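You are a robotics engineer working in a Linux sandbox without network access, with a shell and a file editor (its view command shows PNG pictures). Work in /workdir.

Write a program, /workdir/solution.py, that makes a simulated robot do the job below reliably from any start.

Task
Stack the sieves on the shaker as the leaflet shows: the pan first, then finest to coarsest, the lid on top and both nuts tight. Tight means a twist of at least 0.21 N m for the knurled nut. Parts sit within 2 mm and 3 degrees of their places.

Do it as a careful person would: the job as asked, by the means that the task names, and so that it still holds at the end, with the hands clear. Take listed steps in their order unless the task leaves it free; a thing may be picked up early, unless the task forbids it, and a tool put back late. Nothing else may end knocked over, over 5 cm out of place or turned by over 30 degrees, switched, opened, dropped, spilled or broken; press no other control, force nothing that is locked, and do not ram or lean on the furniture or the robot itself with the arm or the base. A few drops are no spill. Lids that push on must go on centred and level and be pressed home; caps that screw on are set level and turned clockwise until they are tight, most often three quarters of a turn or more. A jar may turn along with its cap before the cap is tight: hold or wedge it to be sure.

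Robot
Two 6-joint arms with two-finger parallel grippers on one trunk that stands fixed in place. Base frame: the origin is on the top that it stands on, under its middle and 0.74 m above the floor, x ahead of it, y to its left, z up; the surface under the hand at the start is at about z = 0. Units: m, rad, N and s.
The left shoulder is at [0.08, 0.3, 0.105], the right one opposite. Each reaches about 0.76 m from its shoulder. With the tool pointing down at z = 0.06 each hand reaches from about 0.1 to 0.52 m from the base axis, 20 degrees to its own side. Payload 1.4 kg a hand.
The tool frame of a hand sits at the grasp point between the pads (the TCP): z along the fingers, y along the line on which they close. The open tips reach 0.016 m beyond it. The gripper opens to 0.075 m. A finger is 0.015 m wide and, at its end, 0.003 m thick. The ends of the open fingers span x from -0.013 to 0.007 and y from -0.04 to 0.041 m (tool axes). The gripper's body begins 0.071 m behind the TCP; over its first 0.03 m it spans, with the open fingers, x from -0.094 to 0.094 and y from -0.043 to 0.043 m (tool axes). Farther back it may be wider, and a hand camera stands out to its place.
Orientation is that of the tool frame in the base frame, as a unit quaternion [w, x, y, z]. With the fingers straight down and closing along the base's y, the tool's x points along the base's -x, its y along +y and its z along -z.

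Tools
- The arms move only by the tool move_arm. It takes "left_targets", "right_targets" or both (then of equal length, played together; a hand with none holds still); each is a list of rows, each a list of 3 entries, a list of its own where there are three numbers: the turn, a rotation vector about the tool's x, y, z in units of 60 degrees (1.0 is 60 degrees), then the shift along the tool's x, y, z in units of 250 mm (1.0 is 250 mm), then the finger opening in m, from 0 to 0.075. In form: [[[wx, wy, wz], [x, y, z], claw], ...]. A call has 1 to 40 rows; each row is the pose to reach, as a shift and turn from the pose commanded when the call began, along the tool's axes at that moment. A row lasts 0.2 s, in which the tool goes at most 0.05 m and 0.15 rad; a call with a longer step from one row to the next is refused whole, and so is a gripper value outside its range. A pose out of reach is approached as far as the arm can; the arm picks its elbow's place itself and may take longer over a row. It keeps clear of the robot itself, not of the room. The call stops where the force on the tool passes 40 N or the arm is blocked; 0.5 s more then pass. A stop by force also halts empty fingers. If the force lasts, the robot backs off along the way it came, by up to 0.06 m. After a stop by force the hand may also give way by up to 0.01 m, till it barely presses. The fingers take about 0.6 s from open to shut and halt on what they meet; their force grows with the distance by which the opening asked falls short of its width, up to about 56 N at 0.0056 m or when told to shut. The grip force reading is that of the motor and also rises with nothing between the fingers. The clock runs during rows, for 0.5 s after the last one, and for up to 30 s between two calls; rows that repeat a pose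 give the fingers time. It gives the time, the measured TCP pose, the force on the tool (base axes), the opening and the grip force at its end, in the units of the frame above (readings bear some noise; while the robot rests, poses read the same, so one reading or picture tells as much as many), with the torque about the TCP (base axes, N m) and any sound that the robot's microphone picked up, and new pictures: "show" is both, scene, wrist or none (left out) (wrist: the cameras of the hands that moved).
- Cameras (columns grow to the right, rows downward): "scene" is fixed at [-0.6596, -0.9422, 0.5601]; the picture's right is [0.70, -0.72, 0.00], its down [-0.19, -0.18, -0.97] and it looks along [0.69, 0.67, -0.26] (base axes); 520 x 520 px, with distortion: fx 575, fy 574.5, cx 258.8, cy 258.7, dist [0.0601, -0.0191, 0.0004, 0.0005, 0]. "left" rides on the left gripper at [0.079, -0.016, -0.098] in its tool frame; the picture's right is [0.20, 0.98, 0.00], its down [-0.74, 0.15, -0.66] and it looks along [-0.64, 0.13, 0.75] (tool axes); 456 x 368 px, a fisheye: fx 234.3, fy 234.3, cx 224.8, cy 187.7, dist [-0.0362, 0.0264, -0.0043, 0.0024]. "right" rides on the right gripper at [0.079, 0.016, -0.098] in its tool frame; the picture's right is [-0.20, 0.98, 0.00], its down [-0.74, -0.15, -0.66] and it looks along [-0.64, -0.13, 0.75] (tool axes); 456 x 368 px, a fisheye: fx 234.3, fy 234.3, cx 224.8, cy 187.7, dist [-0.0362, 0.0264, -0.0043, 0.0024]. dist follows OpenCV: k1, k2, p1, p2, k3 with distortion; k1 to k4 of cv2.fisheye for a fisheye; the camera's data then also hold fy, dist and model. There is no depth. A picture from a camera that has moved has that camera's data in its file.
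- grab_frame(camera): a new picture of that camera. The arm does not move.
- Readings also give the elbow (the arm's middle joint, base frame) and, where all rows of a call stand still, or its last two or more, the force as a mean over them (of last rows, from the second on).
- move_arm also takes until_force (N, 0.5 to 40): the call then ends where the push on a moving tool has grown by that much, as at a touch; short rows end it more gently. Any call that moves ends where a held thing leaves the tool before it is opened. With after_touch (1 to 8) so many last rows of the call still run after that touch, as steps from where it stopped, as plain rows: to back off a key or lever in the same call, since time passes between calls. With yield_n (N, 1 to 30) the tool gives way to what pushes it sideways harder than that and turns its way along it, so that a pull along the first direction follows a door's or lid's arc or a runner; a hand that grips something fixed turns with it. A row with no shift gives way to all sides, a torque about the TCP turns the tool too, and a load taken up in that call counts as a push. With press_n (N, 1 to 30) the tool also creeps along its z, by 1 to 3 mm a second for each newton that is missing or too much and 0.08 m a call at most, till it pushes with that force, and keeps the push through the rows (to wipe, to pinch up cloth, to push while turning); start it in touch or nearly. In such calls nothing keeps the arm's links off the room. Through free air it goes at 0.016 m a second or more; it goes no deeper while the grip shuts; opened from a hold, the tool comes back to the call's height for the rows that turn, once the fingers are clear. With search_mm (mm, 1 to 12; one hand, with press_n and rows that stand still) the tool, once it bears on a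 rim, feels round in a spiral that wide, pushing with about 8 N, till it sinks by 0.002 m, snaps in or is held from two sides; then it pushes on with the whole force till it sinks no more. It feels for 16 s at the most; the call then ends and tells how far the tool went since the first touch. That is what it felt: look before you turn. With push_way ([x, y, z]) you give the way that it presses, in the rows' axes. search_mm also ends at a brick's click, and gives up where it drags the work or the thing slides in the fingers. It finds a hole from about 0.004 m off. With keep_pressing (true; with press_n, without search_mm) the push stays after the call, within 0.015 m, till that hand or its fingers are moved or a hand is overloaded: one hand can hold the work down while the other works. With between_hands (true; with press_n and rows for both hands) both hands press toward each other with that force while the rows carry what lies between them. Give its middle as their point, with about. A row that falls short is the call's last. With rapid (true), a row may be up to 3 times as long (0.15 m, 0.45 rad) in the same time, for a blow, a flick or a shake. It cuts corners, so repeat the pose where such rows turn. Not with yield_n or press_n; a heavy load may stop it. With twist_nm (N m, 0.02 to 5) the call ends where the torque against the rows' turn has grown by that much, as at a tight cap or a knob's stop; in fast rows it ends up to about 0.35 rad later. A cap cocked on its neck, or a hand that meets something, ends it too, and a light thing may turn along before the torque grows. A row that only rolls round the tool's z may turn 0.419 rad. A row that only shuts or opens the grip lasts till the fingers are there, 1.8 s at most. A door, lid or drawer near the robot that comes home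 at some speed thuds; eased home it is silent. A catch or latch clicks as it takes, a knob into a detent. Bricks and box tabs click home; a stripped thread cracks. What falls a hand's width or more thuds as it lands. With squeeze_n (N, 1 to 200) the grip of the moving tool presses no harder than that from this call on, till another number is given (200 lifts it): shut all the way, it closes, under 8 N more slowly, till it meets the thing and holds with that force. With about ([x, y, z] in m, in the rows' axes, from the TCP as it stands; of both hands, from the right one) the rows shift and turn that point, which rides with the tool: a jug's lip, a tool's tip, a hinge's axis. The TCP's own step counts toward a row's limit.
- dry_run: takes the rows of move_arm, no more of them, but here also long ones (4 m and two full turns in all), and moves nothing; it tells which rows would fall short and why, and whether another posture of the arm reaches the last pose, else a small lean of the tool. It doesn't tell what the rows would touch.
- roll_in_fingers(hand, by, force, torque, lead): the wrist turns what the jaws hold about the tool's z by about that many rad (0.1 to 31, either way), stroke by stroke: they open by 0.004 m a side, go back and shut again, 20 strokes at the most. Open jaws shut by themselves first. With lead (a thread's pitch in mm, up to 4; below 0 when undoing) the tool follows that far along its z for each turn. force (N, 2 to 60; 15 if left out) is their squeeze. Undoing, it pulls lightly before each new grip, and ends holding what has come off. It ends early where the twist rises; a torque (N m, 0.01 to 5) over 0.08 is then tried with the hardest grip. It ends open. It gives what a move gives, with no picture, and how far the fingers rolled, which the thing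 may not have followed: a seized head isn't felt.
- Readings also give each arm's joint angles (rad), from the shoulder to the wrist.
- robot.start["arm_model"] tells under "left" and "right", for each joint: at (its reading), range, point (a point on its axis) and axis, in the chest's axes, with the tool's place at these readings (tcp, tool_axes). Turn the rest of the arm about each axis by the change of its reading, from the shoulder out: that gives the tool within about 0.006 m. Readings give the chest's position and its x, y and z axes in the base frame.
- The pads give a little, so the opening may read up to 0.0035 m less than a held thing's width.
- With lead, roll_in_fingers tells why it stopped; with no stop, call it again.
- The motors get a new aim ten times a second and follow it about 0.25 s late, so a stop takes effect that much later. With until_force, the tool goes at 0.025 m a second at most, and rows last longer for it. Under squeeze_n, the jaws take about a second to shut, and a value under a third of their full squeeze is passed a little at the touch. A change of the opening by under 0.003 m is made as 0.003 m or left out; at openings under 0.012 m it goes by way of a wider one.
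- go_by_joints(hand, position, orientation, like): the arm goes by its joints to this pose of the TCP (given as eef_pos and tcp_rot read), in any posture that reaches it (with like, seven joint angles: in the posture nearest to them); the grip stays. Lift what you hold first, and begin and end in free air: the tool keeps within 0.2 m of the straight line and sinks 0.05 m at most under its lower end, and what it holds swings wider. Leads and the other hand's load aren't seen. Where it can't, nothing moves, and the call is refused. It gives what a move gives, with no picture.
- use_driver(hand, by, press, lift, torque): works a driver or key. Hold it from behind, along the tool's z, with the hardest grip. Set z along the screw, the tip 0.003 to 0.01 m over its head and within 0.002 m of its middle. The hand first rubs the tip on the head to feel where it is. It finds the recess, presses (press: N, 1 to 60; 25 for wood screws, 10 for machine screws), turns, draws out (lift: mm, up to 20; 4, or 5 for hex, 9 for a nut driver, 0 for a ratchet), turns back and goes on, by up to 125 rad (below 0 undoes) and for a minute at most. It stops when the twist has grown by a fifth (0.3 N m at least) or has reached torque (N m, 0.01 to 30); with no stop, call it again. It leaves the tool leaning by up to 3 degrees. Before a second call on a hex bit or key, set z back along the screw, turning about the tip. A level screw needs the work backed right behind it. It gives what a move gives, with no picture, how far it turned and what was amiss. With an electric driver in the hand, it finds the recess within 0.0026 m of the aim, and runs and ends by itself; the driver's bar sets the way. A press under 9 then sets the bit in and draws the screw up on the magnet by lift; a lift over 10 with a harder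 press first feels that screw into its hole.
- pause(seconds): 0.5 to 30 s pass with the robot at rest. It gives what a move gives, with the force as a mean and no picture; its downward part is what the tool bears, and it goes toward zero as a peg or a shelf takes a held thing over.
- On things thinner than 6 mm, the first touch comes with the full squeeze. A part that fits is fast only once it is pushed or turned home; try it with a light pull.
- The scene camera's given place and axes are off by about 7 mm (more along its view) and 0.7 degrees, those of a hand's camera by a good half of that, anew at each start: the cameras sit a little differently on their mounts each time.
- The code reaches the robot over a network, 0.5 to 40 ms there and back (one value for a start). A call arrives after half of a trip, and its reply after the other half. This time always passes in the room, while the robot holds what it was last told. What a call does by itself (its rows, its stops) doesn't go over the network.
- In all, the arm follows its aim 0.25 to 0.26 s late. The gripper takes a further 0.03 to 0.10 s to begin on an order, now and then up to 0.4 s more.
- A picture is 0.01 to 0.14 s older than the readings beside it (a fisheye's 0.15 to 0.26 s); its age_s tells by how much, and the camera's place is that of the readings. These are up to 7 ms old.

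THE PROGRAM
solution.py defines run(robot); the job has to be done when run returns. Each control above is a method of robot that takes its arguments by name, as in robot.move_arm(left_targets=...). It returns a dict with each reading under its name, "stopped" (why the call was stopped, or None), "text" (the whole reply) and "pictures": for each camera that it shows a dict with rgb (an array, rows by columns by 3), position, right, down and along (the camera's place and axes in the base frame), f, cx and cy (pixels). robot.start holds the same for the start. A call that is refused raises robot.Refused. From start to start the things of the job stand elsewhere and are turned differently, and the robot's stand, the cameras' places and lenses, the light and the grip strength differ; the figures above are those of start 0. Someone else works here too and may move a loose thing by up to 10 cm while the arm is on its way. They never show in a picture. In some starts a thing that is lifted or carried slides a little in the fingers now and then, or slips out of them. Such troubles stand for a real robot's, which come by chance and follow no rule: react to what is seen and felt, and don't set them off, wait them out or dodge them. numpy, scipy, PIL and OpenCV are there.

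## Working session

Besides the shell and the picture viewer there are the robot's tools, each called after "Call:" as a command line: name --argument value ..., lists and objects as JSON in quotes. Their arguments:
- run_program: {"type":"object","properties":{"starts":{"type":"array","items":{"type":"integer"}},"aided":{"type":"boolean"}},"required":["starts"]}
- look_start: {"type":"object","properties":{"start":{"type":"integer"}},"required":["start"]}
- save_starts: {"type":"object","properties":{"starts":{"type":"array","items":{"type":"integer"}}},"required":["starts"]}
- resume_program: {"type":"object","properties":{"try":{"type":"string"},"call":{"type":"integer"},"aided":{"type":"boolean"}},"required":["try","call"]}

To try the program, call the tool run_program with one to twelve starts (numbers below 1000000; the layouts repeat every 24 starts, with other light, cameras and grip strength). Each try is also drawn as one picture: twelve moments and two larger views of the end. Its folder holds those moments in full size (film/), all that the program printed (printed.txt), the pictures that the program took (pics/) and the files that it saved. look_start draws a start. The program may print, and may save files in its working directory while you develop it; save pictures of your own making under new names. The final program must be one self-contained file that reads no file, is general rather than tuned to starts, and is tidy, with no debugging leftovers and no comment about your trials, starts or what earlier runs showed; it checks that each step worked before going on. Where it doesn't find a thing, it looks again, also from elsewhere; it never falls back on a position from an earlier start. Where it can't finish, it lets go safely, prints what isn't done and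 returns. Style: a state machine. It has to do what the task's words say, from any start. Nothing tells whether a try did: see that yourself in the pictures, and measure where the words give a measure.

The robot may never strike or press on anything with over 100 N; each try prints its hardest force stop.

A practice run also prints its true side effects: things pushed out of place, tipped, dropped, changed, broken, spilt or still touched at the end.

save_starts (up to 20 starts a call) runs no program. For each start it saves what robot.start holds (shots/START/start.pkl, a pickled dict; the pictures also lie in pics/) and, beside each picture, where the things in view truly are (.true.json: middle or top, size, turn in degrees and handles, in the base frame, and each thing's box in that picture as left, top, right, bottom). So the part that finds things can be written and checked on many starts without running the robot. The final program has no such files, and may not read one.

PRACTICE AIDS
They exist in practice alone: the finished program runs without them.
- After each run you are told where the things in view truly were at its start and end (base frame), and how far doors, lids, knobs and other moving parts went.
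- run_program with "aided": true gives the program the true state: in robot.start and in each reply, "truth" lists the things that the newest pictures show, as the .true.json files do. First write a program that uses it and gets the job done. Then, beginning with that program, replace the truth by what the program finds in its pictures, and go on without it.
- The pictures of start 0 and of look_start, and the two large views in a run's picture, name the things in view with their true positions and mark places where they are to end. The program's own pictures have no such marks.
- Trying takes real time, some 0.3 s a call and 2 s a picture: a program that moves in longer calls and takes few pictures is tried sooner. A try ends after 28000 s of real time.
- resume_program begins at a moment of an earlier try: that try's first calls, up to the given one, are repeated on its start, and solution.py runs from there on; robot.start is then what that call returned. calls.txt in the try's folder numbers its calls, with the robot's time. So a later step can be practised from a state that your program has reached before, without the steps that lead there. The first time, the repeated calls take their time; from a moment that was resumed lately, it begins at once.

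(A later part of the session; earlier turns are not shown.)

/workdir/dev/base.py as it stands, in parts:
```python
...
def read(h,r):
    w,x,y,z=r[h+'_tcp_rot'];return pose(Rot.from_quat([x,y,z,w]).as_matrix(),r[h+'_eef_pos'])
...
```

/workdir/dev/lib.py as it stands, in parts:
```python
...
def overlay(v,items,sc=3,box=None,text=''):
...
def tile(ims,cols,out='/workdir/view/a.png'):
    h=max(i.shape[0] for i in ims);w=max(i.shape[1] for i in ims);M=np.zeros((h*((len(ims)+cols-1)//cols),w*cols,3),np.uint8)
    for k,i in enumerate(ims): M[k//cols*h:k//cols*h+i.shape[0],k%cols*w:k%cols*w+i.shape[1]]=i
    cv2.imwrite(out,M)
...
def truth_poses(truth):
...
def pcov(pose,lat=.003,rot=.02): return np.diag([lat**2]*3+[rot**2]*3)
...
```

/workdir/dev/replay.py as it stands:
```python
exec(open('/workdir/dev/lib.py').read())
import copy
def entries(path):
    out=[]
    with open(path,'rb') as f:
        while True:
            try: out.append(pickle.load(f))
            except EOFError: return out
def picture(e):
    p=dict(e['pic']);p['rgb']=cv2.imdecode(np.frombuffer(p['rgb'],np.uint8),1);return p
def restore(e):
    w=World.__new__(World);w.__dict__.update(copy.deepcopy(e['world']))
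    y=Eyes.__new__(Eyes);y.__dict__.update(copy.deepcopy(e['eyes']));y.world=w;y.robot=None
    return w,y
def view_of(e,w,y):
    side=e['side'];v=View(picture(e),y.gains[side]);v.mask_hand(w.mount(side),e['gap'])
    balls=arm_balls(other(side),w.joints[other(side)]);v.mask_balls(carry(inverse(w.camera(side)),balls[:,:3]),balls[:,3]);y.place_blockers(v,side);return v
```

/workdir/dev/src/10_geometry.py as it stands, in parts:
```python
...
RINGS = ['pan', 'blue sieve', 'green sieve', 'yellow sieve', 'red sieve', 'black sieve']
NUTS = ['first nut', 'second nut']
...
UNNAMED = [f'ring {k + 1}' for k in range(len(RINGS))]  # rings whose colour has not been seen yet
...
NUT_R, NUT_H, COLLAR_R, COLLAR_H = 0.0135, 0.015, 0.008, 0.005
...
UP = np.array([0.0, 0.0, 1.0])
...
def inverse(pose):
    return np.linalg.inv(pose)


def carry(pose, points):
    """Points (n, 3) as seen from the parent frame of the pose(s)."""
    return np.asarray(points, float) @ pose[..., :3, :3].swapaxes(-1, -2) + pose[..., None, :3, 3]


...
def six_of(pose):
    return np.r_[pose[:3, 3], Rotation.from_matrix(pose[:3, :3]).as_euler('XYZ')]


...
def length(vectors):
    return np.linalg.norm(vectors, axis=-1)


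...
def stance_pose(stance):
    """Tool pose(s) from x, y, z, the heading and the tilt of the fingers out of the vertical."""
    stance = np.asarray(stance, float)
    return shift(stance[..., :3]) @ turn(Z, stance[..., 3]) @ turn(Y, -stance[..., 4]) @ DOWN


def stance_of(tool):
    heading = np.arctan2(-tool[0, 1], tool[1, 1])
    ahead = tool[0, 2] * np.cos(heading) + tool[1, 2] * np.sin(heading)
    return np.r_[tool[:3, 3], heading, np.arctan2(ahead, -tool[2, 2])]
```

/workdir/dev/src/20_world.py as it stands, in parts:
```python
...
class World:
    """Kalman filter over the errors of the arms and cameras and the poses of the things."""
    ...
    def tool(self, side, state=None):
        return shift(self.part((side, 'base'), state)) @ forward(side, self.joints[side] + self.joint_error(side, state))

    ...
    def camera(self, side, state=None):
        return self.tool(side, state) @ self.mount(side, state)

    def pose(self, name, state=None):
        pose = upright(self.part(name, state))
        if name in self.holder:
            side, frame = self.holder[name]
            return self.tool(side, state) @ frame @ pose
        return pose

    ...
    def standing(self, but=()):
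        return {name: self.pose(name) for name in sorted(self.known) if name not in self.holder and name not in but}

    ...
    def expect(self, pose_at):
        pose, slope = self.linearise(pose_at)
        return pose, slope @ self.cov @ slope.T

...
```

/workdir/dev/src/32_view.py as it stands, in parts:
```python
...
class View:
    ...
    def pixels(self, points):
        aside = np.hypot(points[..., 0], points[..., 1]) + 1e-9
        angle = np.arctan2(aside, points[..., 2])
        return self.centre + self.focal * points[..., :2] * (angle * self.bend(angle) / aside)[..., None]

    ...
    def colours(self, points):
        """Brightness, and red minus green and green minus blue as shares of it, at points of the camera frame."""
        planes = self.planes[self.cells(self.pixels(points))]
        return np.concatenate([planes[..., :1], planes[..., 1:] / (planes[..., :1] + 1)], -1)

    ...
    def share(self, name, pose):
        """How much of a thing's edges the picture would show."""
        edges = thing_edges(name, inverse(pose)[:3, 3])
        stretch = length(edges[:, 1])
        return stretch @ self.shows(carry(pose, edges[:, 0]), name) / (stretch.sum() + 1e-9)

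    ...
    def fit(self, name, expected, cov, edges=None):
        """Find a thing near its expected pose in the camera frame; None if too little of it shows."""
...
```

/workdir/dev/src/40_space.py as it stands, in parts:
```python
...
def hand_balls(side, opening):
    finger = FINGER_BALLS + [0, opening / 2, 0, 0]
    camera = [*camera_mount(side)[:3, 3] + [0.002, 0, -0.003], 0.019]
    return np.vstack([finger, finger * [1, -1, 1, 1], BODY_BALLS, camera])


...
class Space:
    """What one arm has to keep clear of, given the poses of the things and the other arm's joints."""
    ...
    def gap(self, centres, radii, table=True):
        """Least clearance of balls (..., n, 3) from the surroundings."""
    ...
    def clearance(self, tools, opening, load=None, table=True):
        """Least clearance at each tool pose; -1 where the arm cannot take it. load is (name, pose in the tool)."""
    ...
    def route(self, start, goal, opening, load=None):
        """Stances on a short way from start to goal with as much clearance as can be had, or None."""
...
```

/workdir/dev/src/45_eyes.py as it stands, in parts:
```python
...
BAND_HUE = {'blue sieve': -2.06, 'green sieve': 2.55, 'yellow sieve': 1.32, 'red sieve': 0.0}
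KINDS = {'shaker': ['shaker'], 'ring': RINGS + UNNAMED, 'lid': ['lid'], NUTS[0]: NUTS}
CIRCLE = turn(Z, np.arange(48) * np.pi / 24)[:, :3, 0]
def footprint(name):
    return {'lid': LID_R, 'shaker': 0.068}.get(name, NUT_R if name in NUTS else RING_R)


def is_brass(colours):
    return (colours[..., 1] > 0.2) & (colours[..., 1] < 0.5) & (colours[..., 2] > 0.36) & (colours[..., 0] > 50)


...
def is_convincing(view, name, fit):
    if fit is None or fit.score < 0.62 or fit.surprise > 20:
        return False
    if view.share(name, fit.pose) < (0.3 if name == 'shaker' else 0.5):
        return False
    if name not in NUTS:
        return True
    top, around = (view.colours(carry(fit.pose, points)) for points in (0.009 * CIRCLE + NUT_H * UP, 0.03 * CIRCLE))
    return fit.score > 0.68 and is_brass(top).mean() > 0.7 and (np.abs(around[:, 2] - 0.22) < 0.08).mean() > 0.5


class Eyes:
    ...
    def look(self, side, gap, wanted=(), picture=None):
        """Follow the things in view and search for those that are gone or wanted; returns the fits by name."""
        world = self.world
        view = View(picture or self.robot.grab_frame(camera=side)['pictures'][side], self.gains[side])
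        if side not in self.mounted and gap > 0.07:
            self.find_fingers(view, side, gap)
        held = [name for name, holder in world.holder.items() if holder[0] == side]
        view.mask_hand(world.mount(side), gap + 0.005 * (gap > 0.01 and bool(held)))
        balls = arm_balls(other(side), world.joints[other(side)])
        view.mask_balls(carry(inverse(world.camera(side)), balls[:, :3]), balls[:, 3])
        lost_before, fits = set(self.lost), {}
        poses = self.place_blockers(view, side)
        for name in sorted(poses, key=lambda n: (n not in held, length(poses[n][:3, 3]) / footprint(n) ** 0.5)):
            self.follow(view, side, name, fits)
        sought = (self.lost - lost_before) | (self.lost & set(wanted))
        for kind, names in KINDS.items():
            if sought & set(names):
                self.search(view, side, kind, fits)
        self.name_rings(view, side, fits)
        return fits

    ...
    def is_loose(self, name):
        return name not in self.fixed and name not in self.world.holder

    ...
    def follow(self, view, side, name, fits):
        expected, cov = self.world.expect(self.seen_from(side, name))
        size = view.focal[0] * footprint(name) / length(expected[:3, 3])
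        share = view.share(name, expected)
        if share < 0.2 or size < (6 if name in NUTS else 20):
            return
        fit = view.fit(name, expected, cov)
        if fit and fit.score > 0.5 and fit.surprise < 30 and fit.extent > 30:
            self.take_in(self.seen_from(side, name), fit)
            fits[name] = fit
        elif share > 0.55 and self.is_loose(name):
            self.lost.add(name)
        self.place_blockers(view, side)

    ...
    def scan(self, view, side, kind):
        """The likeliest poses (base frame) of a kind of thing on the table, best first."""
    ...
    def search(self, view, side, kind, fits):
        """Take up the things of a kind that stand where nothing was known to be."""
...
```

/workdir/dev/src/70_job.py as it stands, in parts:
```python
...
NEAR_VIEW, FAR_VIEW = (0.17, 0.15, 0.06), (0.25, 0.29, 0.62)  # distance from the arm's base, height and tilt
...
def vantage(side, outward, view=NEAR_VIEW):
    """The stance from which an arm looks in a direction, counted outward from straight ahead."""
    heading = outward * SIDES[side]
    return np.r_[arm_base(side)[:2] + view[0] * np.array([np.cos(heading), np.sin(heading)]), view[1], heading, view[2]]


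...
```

View /workdir/view/c.png

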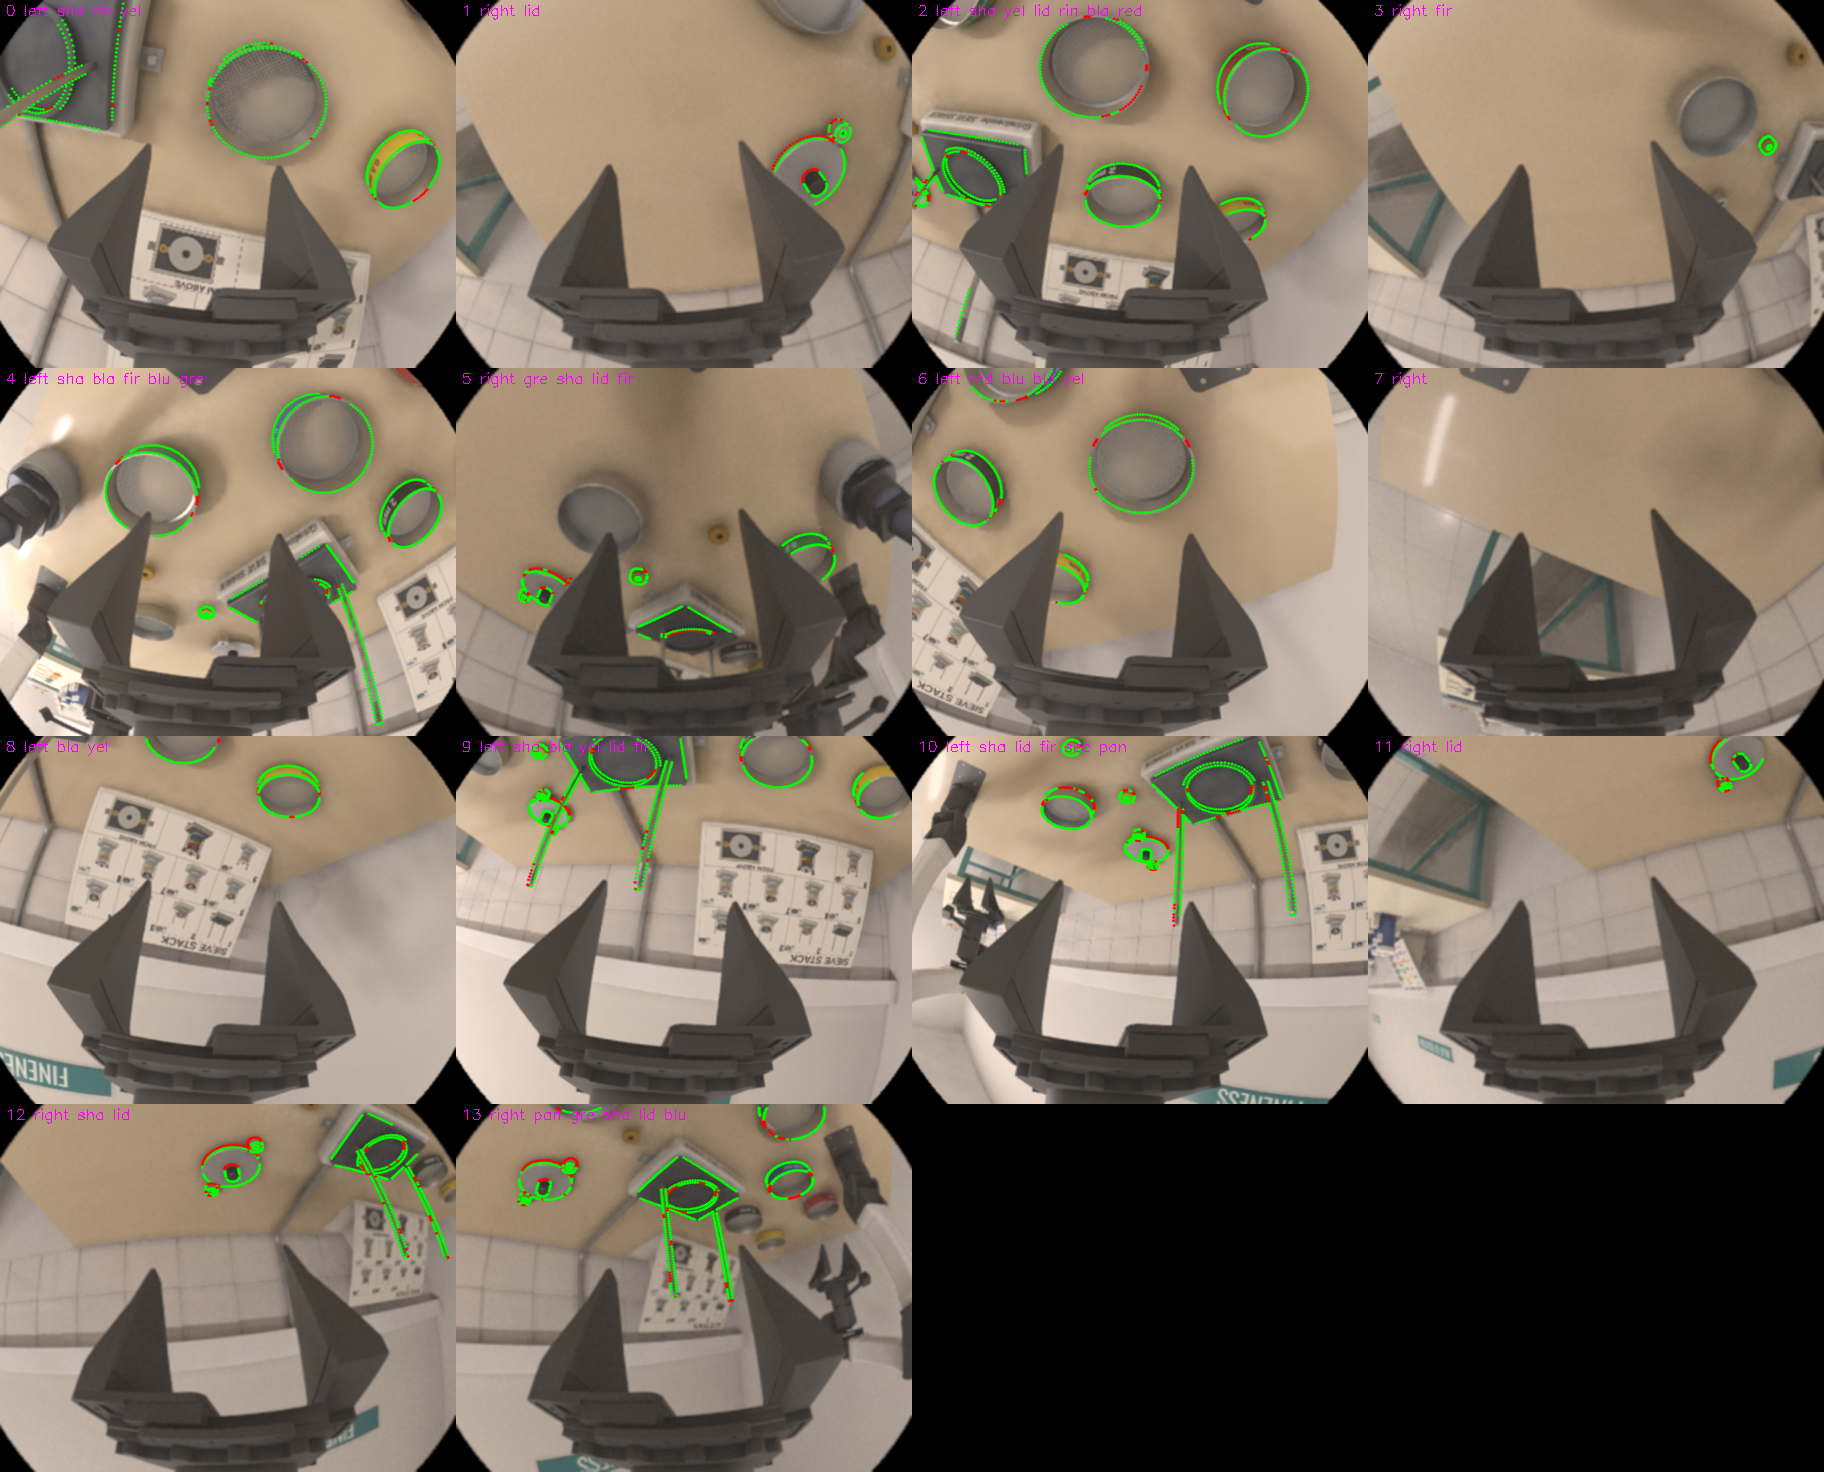

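```bash
cd /workdir && python - <<'EOF'
p='dev/src/45_eyes.py';s=open(p).read()
s=s.replace("KINDS = {'shaker': ['shaker'], 'ring': RINGS + UNNAMED, 'lid': ['lid'], NUTS[0]: NUTS}","KINDS = {'shaker': ['shaker'], 'lid': ['lid'], 'ring': RINGS + UNNAMED, NUTS[0]: NUTS}")
s=s.replace('''        for name in sorted(poses, key=lambda n: (n not in held, length(poses[n][:3, 3]) / footprint(n) ** 0.5)):
''','''        telling = {name: view.share(name, pose) ** 2 * footprint(name) / length(pose[:3, 3]) for name, pose in poses.items()}
        for name in sorted(poses, key=lambda n: (n not in held, -telling[n])):
''')
s=s.replace("if share < 0.2 or size < (6 if name in NUTS else 20):","if share < (0.3 if self.is_loose(name) else 0.15) or size < (6 if name in NUTS else 20):")
s=s.replace("if fit is None or fit.score < 0.62 or fit.surprise > 20:","if fit is None or fit.score < (0.7 if name == 'pan' else 0.62) or fit.surprise > 20:")
open(p,'w').write(s)
EOF
cat > dev/t33.py <<'EOF'
exec(open('/workdir/dev/replay.py').read())
# search for nuts / lid alone
kind=sys.argv[1];names=['lid'] if kind=='lid' else NUTS;kind=names[0];tot=dict(n=0,scan=0,found=0,false=0);ims=[]
for d in sorted(glob.glob('/workdir/runs/018_*')):
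    E=entries(d+'/log.pkl');T=[]
    for e in E:
        for n,P in truth_poses(e['truth']).items():
            if n in names and all(length(P[:2,3]-Q[:2,3])>.01 for Q in T): T.append(P)
    for k,e in enumerate(E):
        side=e['side'];w0,y=restore(e);w=World(w0.joints)
        for key in w0.slot:
            w.mean[w.slot[key]]=w0.mean[w0.slot[key]]
            for k2 in w0.slot: w.cov[w.slot[key],w.slot[k2]]=w0.cov[w0.slot[key],w0.slot[k2]]
        w.known=w0.known-set(names);y.world=w;y.lost|=set(names+UNNAMED)
        y.look(side,e['gap'],['shaker'],picture(e));v=view_of(e,w,y);cam=w.camera(side);got=[]
        for P in T:
            ex,cov=w.expect(lambda s:inverse(w.camera(side,s))@P);cov+=pcov(ex,.005,.005)
            if v.share(kind,ex)<.6 or length(ex[:3,3])>.5: continue
            f=v.fit(kind,ex,cov);got.append((f.pose,f.score) if f else (ex,0))
        peaks=y.scan(v,side,kind);fits={};y.search(v,side,kind,fits)
        for P,sc in got:
            tot['n']+=1;dist=[length((inverse(cam)@p)[:3,3]-P[:3,3]) for p in peaks]+[1];near=min(dist)<.025;f=[m for m,f in fits.items() if length(f.pose[:3,3]-P[:3,3])<.04]
            tot['scan']+=near;tot['found']+=bool(f)
            if not f:
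                top,around=(v.colours(carry(P,points)) for points in (0.009*CIRCLE+NUT_H*UP,0.03*CIRCLE))
                print(d[-7:],k,f'true {sc:.2f} dist {length(P[:3,3]):.2f} peak {np.argmin(dist)} at {1000*min(dist):.0f}',np.median(top,0).round(2),is_brass(top).mean().round(2),np.median(around,0).round(2))
                c=v.pixels(P[:3,3]).astype(int);h=25 if kind in NUTS else 75;x0,y0=np.clip(c-h,0,[456-2*h,368-2*h]);ims.append(overlay(v,[(kind,P,None)],150//h,(x0,y0,x0+2*h,y0+2*h),f'{d[-2:]} {k}'))
        for m in fits:
            if min(length(w.pose(m)[:2,3]-P[:2,3]) for P in T)>.04: tot['false']+=1;print('FALSE',d[-7:],k,m,w.pose(m)[:3,3],fits[m].score)
print(tot)
if ims: tile(ims[:24],6,f'/workdir/view/{"a" if kind=="lid" else "b"}.png')
EOF
export OMP_NUM_THREADS=1 OPENBLAS_NUM_THREADS=1; time (python dev/t33.py lid > /tmp/a.txt &  python dev/t33.py nut > /tmp/b.txt; wait); cat /tmp/a.txt /tmp/b.txt
```

```text
_start1 12 true 0.58 dist 0.46 peak 0 at 8 [63.    0.06  0.06] 0.0 [117.94   0.07   0.06]
_start1 13 true 0.60 dist 0.50 peak 0 at 10 [60.39  0.07  0.05] 0.0 [117.99   0.07   0.06]
start12 12 true 0.59 dist 0.48 peak 0 at 7 [66.4   0.06  0.06] 0.0 [141.02   0.07   0.06]
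start12 13 true 0.62 dist 0.51 peak 0 at 8 [60.85  0.07  0.05] 0.0 [137.08   0.07   0.06]
{'n': 41, 'scan': np.int64(39), 'found': 37, 'false': 0}
_start1 4 true 0.61 dist 0.48 peak 0 at 33 [143.52   0.27   0.43] 0.92 [149.71   0.15   0.17]
_start1 5 true 0.72 dist 0.32 peak 1 at 13 [85.13  0.31  0.46] 1.0 [112.21   0.18   0.21]
_start1 5 true 0.63 dist 0.39 peak 0 at 24 [90.75  0.29  0.45] 1.0 [108.91   0.16   0.18]
_start1 10 true 0.65 dist 0.48 peak 2 at 19 [125.22   0.28   0.48] 1.0 [137.36   0.15   0.17]
_start1 13 true 0.65 dist 0.44 peak 0 at 35 [90.73  0.29  0.46] 1.0 [119.84   0.15   0.18]
start12 13 true 0.67 dist 0.50 peak 0 at 22 [102.95   0.29   0.46] 1.0 [160.32   0.16   0.2 ]
start16 12 true 0.62 dist 0.47 peak 1 at 12 [101.07   0.19   0.25] 0.38 [117.65   0.17   0.19]
start16 13 true 0.79 dist 0.52 peak 0 at 15 [108.96   0.29   0.44] 1.0 [118.01   0.16   0.18]
_start3 4 true 0.87 dist 0.30 peak 0 at 112 [70.13  0.11  0.1 ] 0.23 [155.05   0.15   0.19]
_start5 2 true 0.58 dist 0.41 peak 1 at 10 [122.38   0.28   0.46] 1.0 [139.74   0.16   0.21]
_start5 4 true 0.67 dist 0.48 peak 3 at 24 [118.51   0.27   0.43] 0.96 [156.06   0.16   0.2 ]
_start5 9 true 0.67 dist 0.46 peak 1 at 28 [119.39   0.29   0.47] 1.0 [153.89   0.16   0.21]
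{'n': 63, 'scan': np.int64(56), 'found': 51, 'false': 0}
real	6m33.835s
user	7m59.114s
sys	0m1.646s
```

View /workdir/view/b.png

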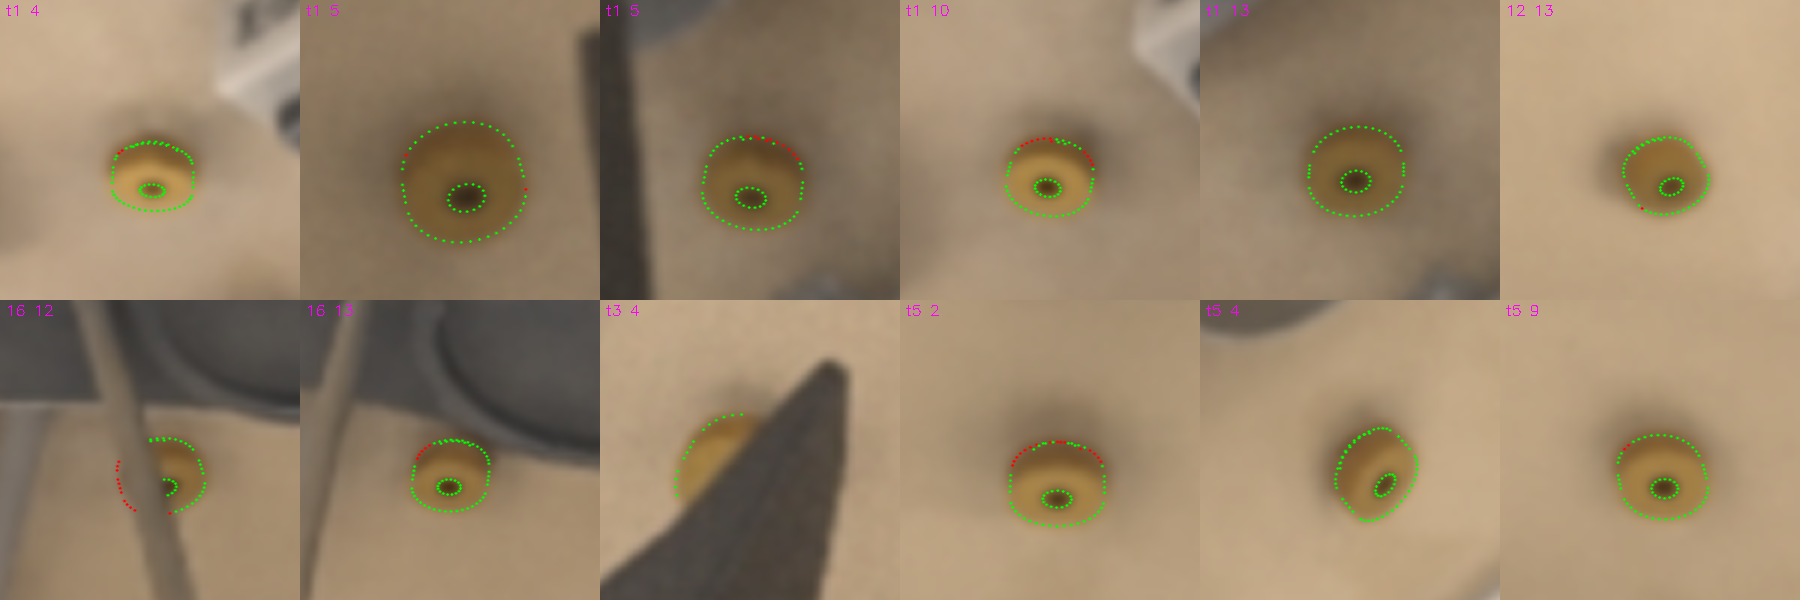

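```bash
cd /workdir && python - <<'EOF'
p='dev/src/45_eyes.py';s=open(p).read()
s=s.replace("if fit is None or fit.score < (0.7 if name == 'pan' else 0.62) or fit.surprise > 20:","if fit is None or fit.score < (0.57 if name in NUTS else 0.7 if name == 'pan' else 0.62) or fit.surprise > 20:")
s=s.replace("return fit.score > 0.68 and is_brass(top)","return is_brass(top)")
open(p,'w').write(s)
EOF
cat > dev/t26.py <<'EOF'
exec(open('/workdir/dev/replay.py').read())
for st in (15,17,3,4):
    E=entries(f'/workdir/runs/018_start{st}/log.pkl');e=E[1];w,y=restore(e)
    sp=Space(w,'left',w.standing());s0=stance_of(w.tool('left'));print(st,s0,six_of(w.pose('shaker')))
    for op in (.075,.04,0):
        print(op,sp.clearance(stance_pose([s0]),op),sp.clearance(stance_pose([vantage('left',0)]),op))
        b=hand_balls('left',op);g=sp.gap(carry(stance_pose(s0),b[:,:3])[:,None],b[:,3:]);print('  worst',b[g.argmin()],g.min())
        t=time.time();print(sp.route(s0,vantage('left',0),op),time.time()-t)
E=entries(f'/workdir/runs/018_start6/log.pkl');e=E[-1];w,y=restore(e);print(e['side'],len(E))
sp=Space(w,'right',w.standing());s0=stance_of(w.tool('right'));g=vantage('right',.3,FAR_VIEW);print(s0,g,sp.clearance(stance_pose([s0,g]),.075));print(sp.clearance(stance_pose(np.linspace(s0,g,20)),.075))
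sp=Space(w,'left',w.standing());s0=stance_of(w.tool('left'));g=vantage('left',.8);print(s0,g,sp.clearance(stance_pose([s0,g]),.075));print(sp.clearance(stance_pose(np.linspace(s0,g,20)),.075))
EOF
python dev/t26.py
```

```text
15 [0.4081 0.3028 0.1173 0.0181 0.0336] [ 0.3724  0.3105  0.0001 -0.0014 -0.0006  0.0484]
0.075 [0.0208] [0.032]
  worst [-0.005  -0.0495 -0.055   0.014 ] 0.020797721764820858
None 16.04694437980652
0.04 [0.029] [0.032]
  worst [-0.006 -0.028 -0.081  0.017] 0.029024946459755667
[[0.4081 0.3028 0.1173 0.0181 0.0336]
 [0.3199 0.3014 0.1328 0.09   0.126 ]
 [0.23   0.3    0.15   0.     0.06  ]] 3.997197389602661
0 [0.029] [0.032]
  worst [-0.006 -0.028 -0.081  0.017] 0.029024946459755667
[[0.4081 0.3028 0.1173 0.0181 0.0336]
 [0.23   0.3    0.15   0.     0.06  ]] 4.600660800933838
17 [ 0.3885  0.2196  0.125  -0.0191 -0.0078] [ 0.3669  0.2091  0.0001 -0.0003 -0.0006 -0.0156]
0.075 [0.011] [0.0323]
  worst [-0.005   0.0495 -0.055   0.014 ] 0.011046670231824844
None 17.548296689987183
0.04 [0.0206] [0.0323]
  worst [-0.005  0.032 -0.055  0.014] 0.02062805607637453
[[ 0.3885  0.2196  0.125  -0.0191 -0.0078]
 [ 0.3206  0.2083  0.1484 -0.0753  0.1037]
 [ 0.2795  0.2152  0.1553 -0.1432  0.1349]
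 [ 0.23    0.3     0.15    0.      0.06  ]] 5.747107267379761
0 [0.0214] [0.0323]
  worst [-0.006  0.028 -0.081  0.017] 0.02135367053543826
[[ 0.3885  0.2196  0.125  -0.0191 -0.0078]
 [ 0.2795  0.2152  0.1553 -0.1432  0.1349]
 [ 0.23    0.3     0.15    0.      0.06  ]] 3.830512523651123
3 [ 0.4063  0.2914  0.1433 -0.0096  0.0483] [ 0.3691  0.2111 -0.      0.0012  0.0005 -0.0667]
0.075 [0.0022] [0.0321]
  worst [ 0.03   0.    -0.12   0.012] 0.0022469612612234357
[[ 0.4063  0.2914  0.1433 -0.0096  0.0483]
 [ 0.398   0.3099  0.1924  0.1943  0.2124]
 [ 0.3187  0.2963  0.1903  0.1852  0.1761]
 [ 0.23    0.3     0.15    0.      0.06  ]] 12.698216438293457
0.04 [0.0022] [0.0321]
  worst [ 0.03   0.    -0.12   0.012] 0.0022469612612234357
[[ 0.4063  0.2914  0.1433 -0.0096  0.0483]
 [ 0.4153  0.3385  0.1462  0.0995  0.0701]
 [ 0.3213  0.3514  0.1465  0.215   0.1538]
 [ 0.23    0.3     0.15    0.      0.06  ]] 7.154946327209473
0 [0.0022] [0.0321]
  worst [ 0.03   0.    -0.12   0.012] 0.0022469612612234357
[[ 0.4063  0.2914  0.1433 -0.0096  0.0483]
 [ 0.4049  0.3443  0.1446  0.3705  0.0649]
 [ 0.3213  0.3514  0.1465  0.215   0.1538]
 [ 0.23    0.3     0.15    0.      0.06  ]] 7.767513990402222
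4 [0.4038 0.2975 0.1331 0.015  0.0175] [ 0.3732  0.2094  0.     -0.0001  0.0002  0.0024]
0.075 [0.0023] [0.0322]
  worst [ 0.03   0.    -0.12   0.012] 0.0023249143839499976
[[0.4038 0.2975 0.1331 0.015  0.0175]
 [0.3842 0.3481 0.1249 0.4033 0.0789]
 [0.3241 0.3614 0.1274 0.4527 0.069 ]
 [0.2616 0.3205 0.1154 0.2477 0.0728]
 [0.23   0.3    0.15   0.     0.06  ]] 10.640936374664307
0.04 [0.0023] [0.0322]
  worst [ 0.03   0.    -0.12   0.012] 0.0023249143839499976
[[ 0.4038  0.2975  0.1331  0.015   0.0175]
 [ 0.3801  0.3606  0.1625 -0.1033  0.0963]
 [ 0.2874  0.3606  0.1682  0.1267  0.15  ]
 [ 0.23    0.3     0.15    0.      0.06  ]] 6.2881553173065186
0 [0.0023] [0.0322]
  worst [ 0.03   0.    -0.12   0.012] 0.0023249143839499976
[[ 0.4038  0.2975  0.1331  0.015   0.0175]
 [ 0.4002  0.3336  0.1449 -0.0842  0.0727]
 [ 0.2874  0.3606  0.1682  0.1267  0.15  ]
 [ 0.23    0.3     0.15    0.      0.06  ]] 3.5962116718292236
left 10
[ 0.1811 -0.4196  0.1501 -0.7927  0.0699] [ 0.2988 -0.3739  0.29   -0.3     0.62  ] [0.0312 0.0945]
[0.0312 0.0347 0.0384 0.0422 0.0448 0.0473 0.05   0.0528 0.0558 0.0588 0.062  0.0653 0.0687 0.0721 0.0757 0.0793 0.083  0.0869 0.0908 0.0945]
[ 0.2161  0.1039  0.2926 -0.8906  0.6237] [0.1784 0.422  0.15   0.8    0.06  ] [ 0.0631 -0.0524]
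[ 0.0631  0.0574  0.0529  0.0497  0.048   0.0483  0.0509  0.0565  0.0589  0.0536  0.0481  0.0427  0.0379  0.034   0.0314  0.0267  0.0064 -0.0136 -0.0332 -0.0524]
```

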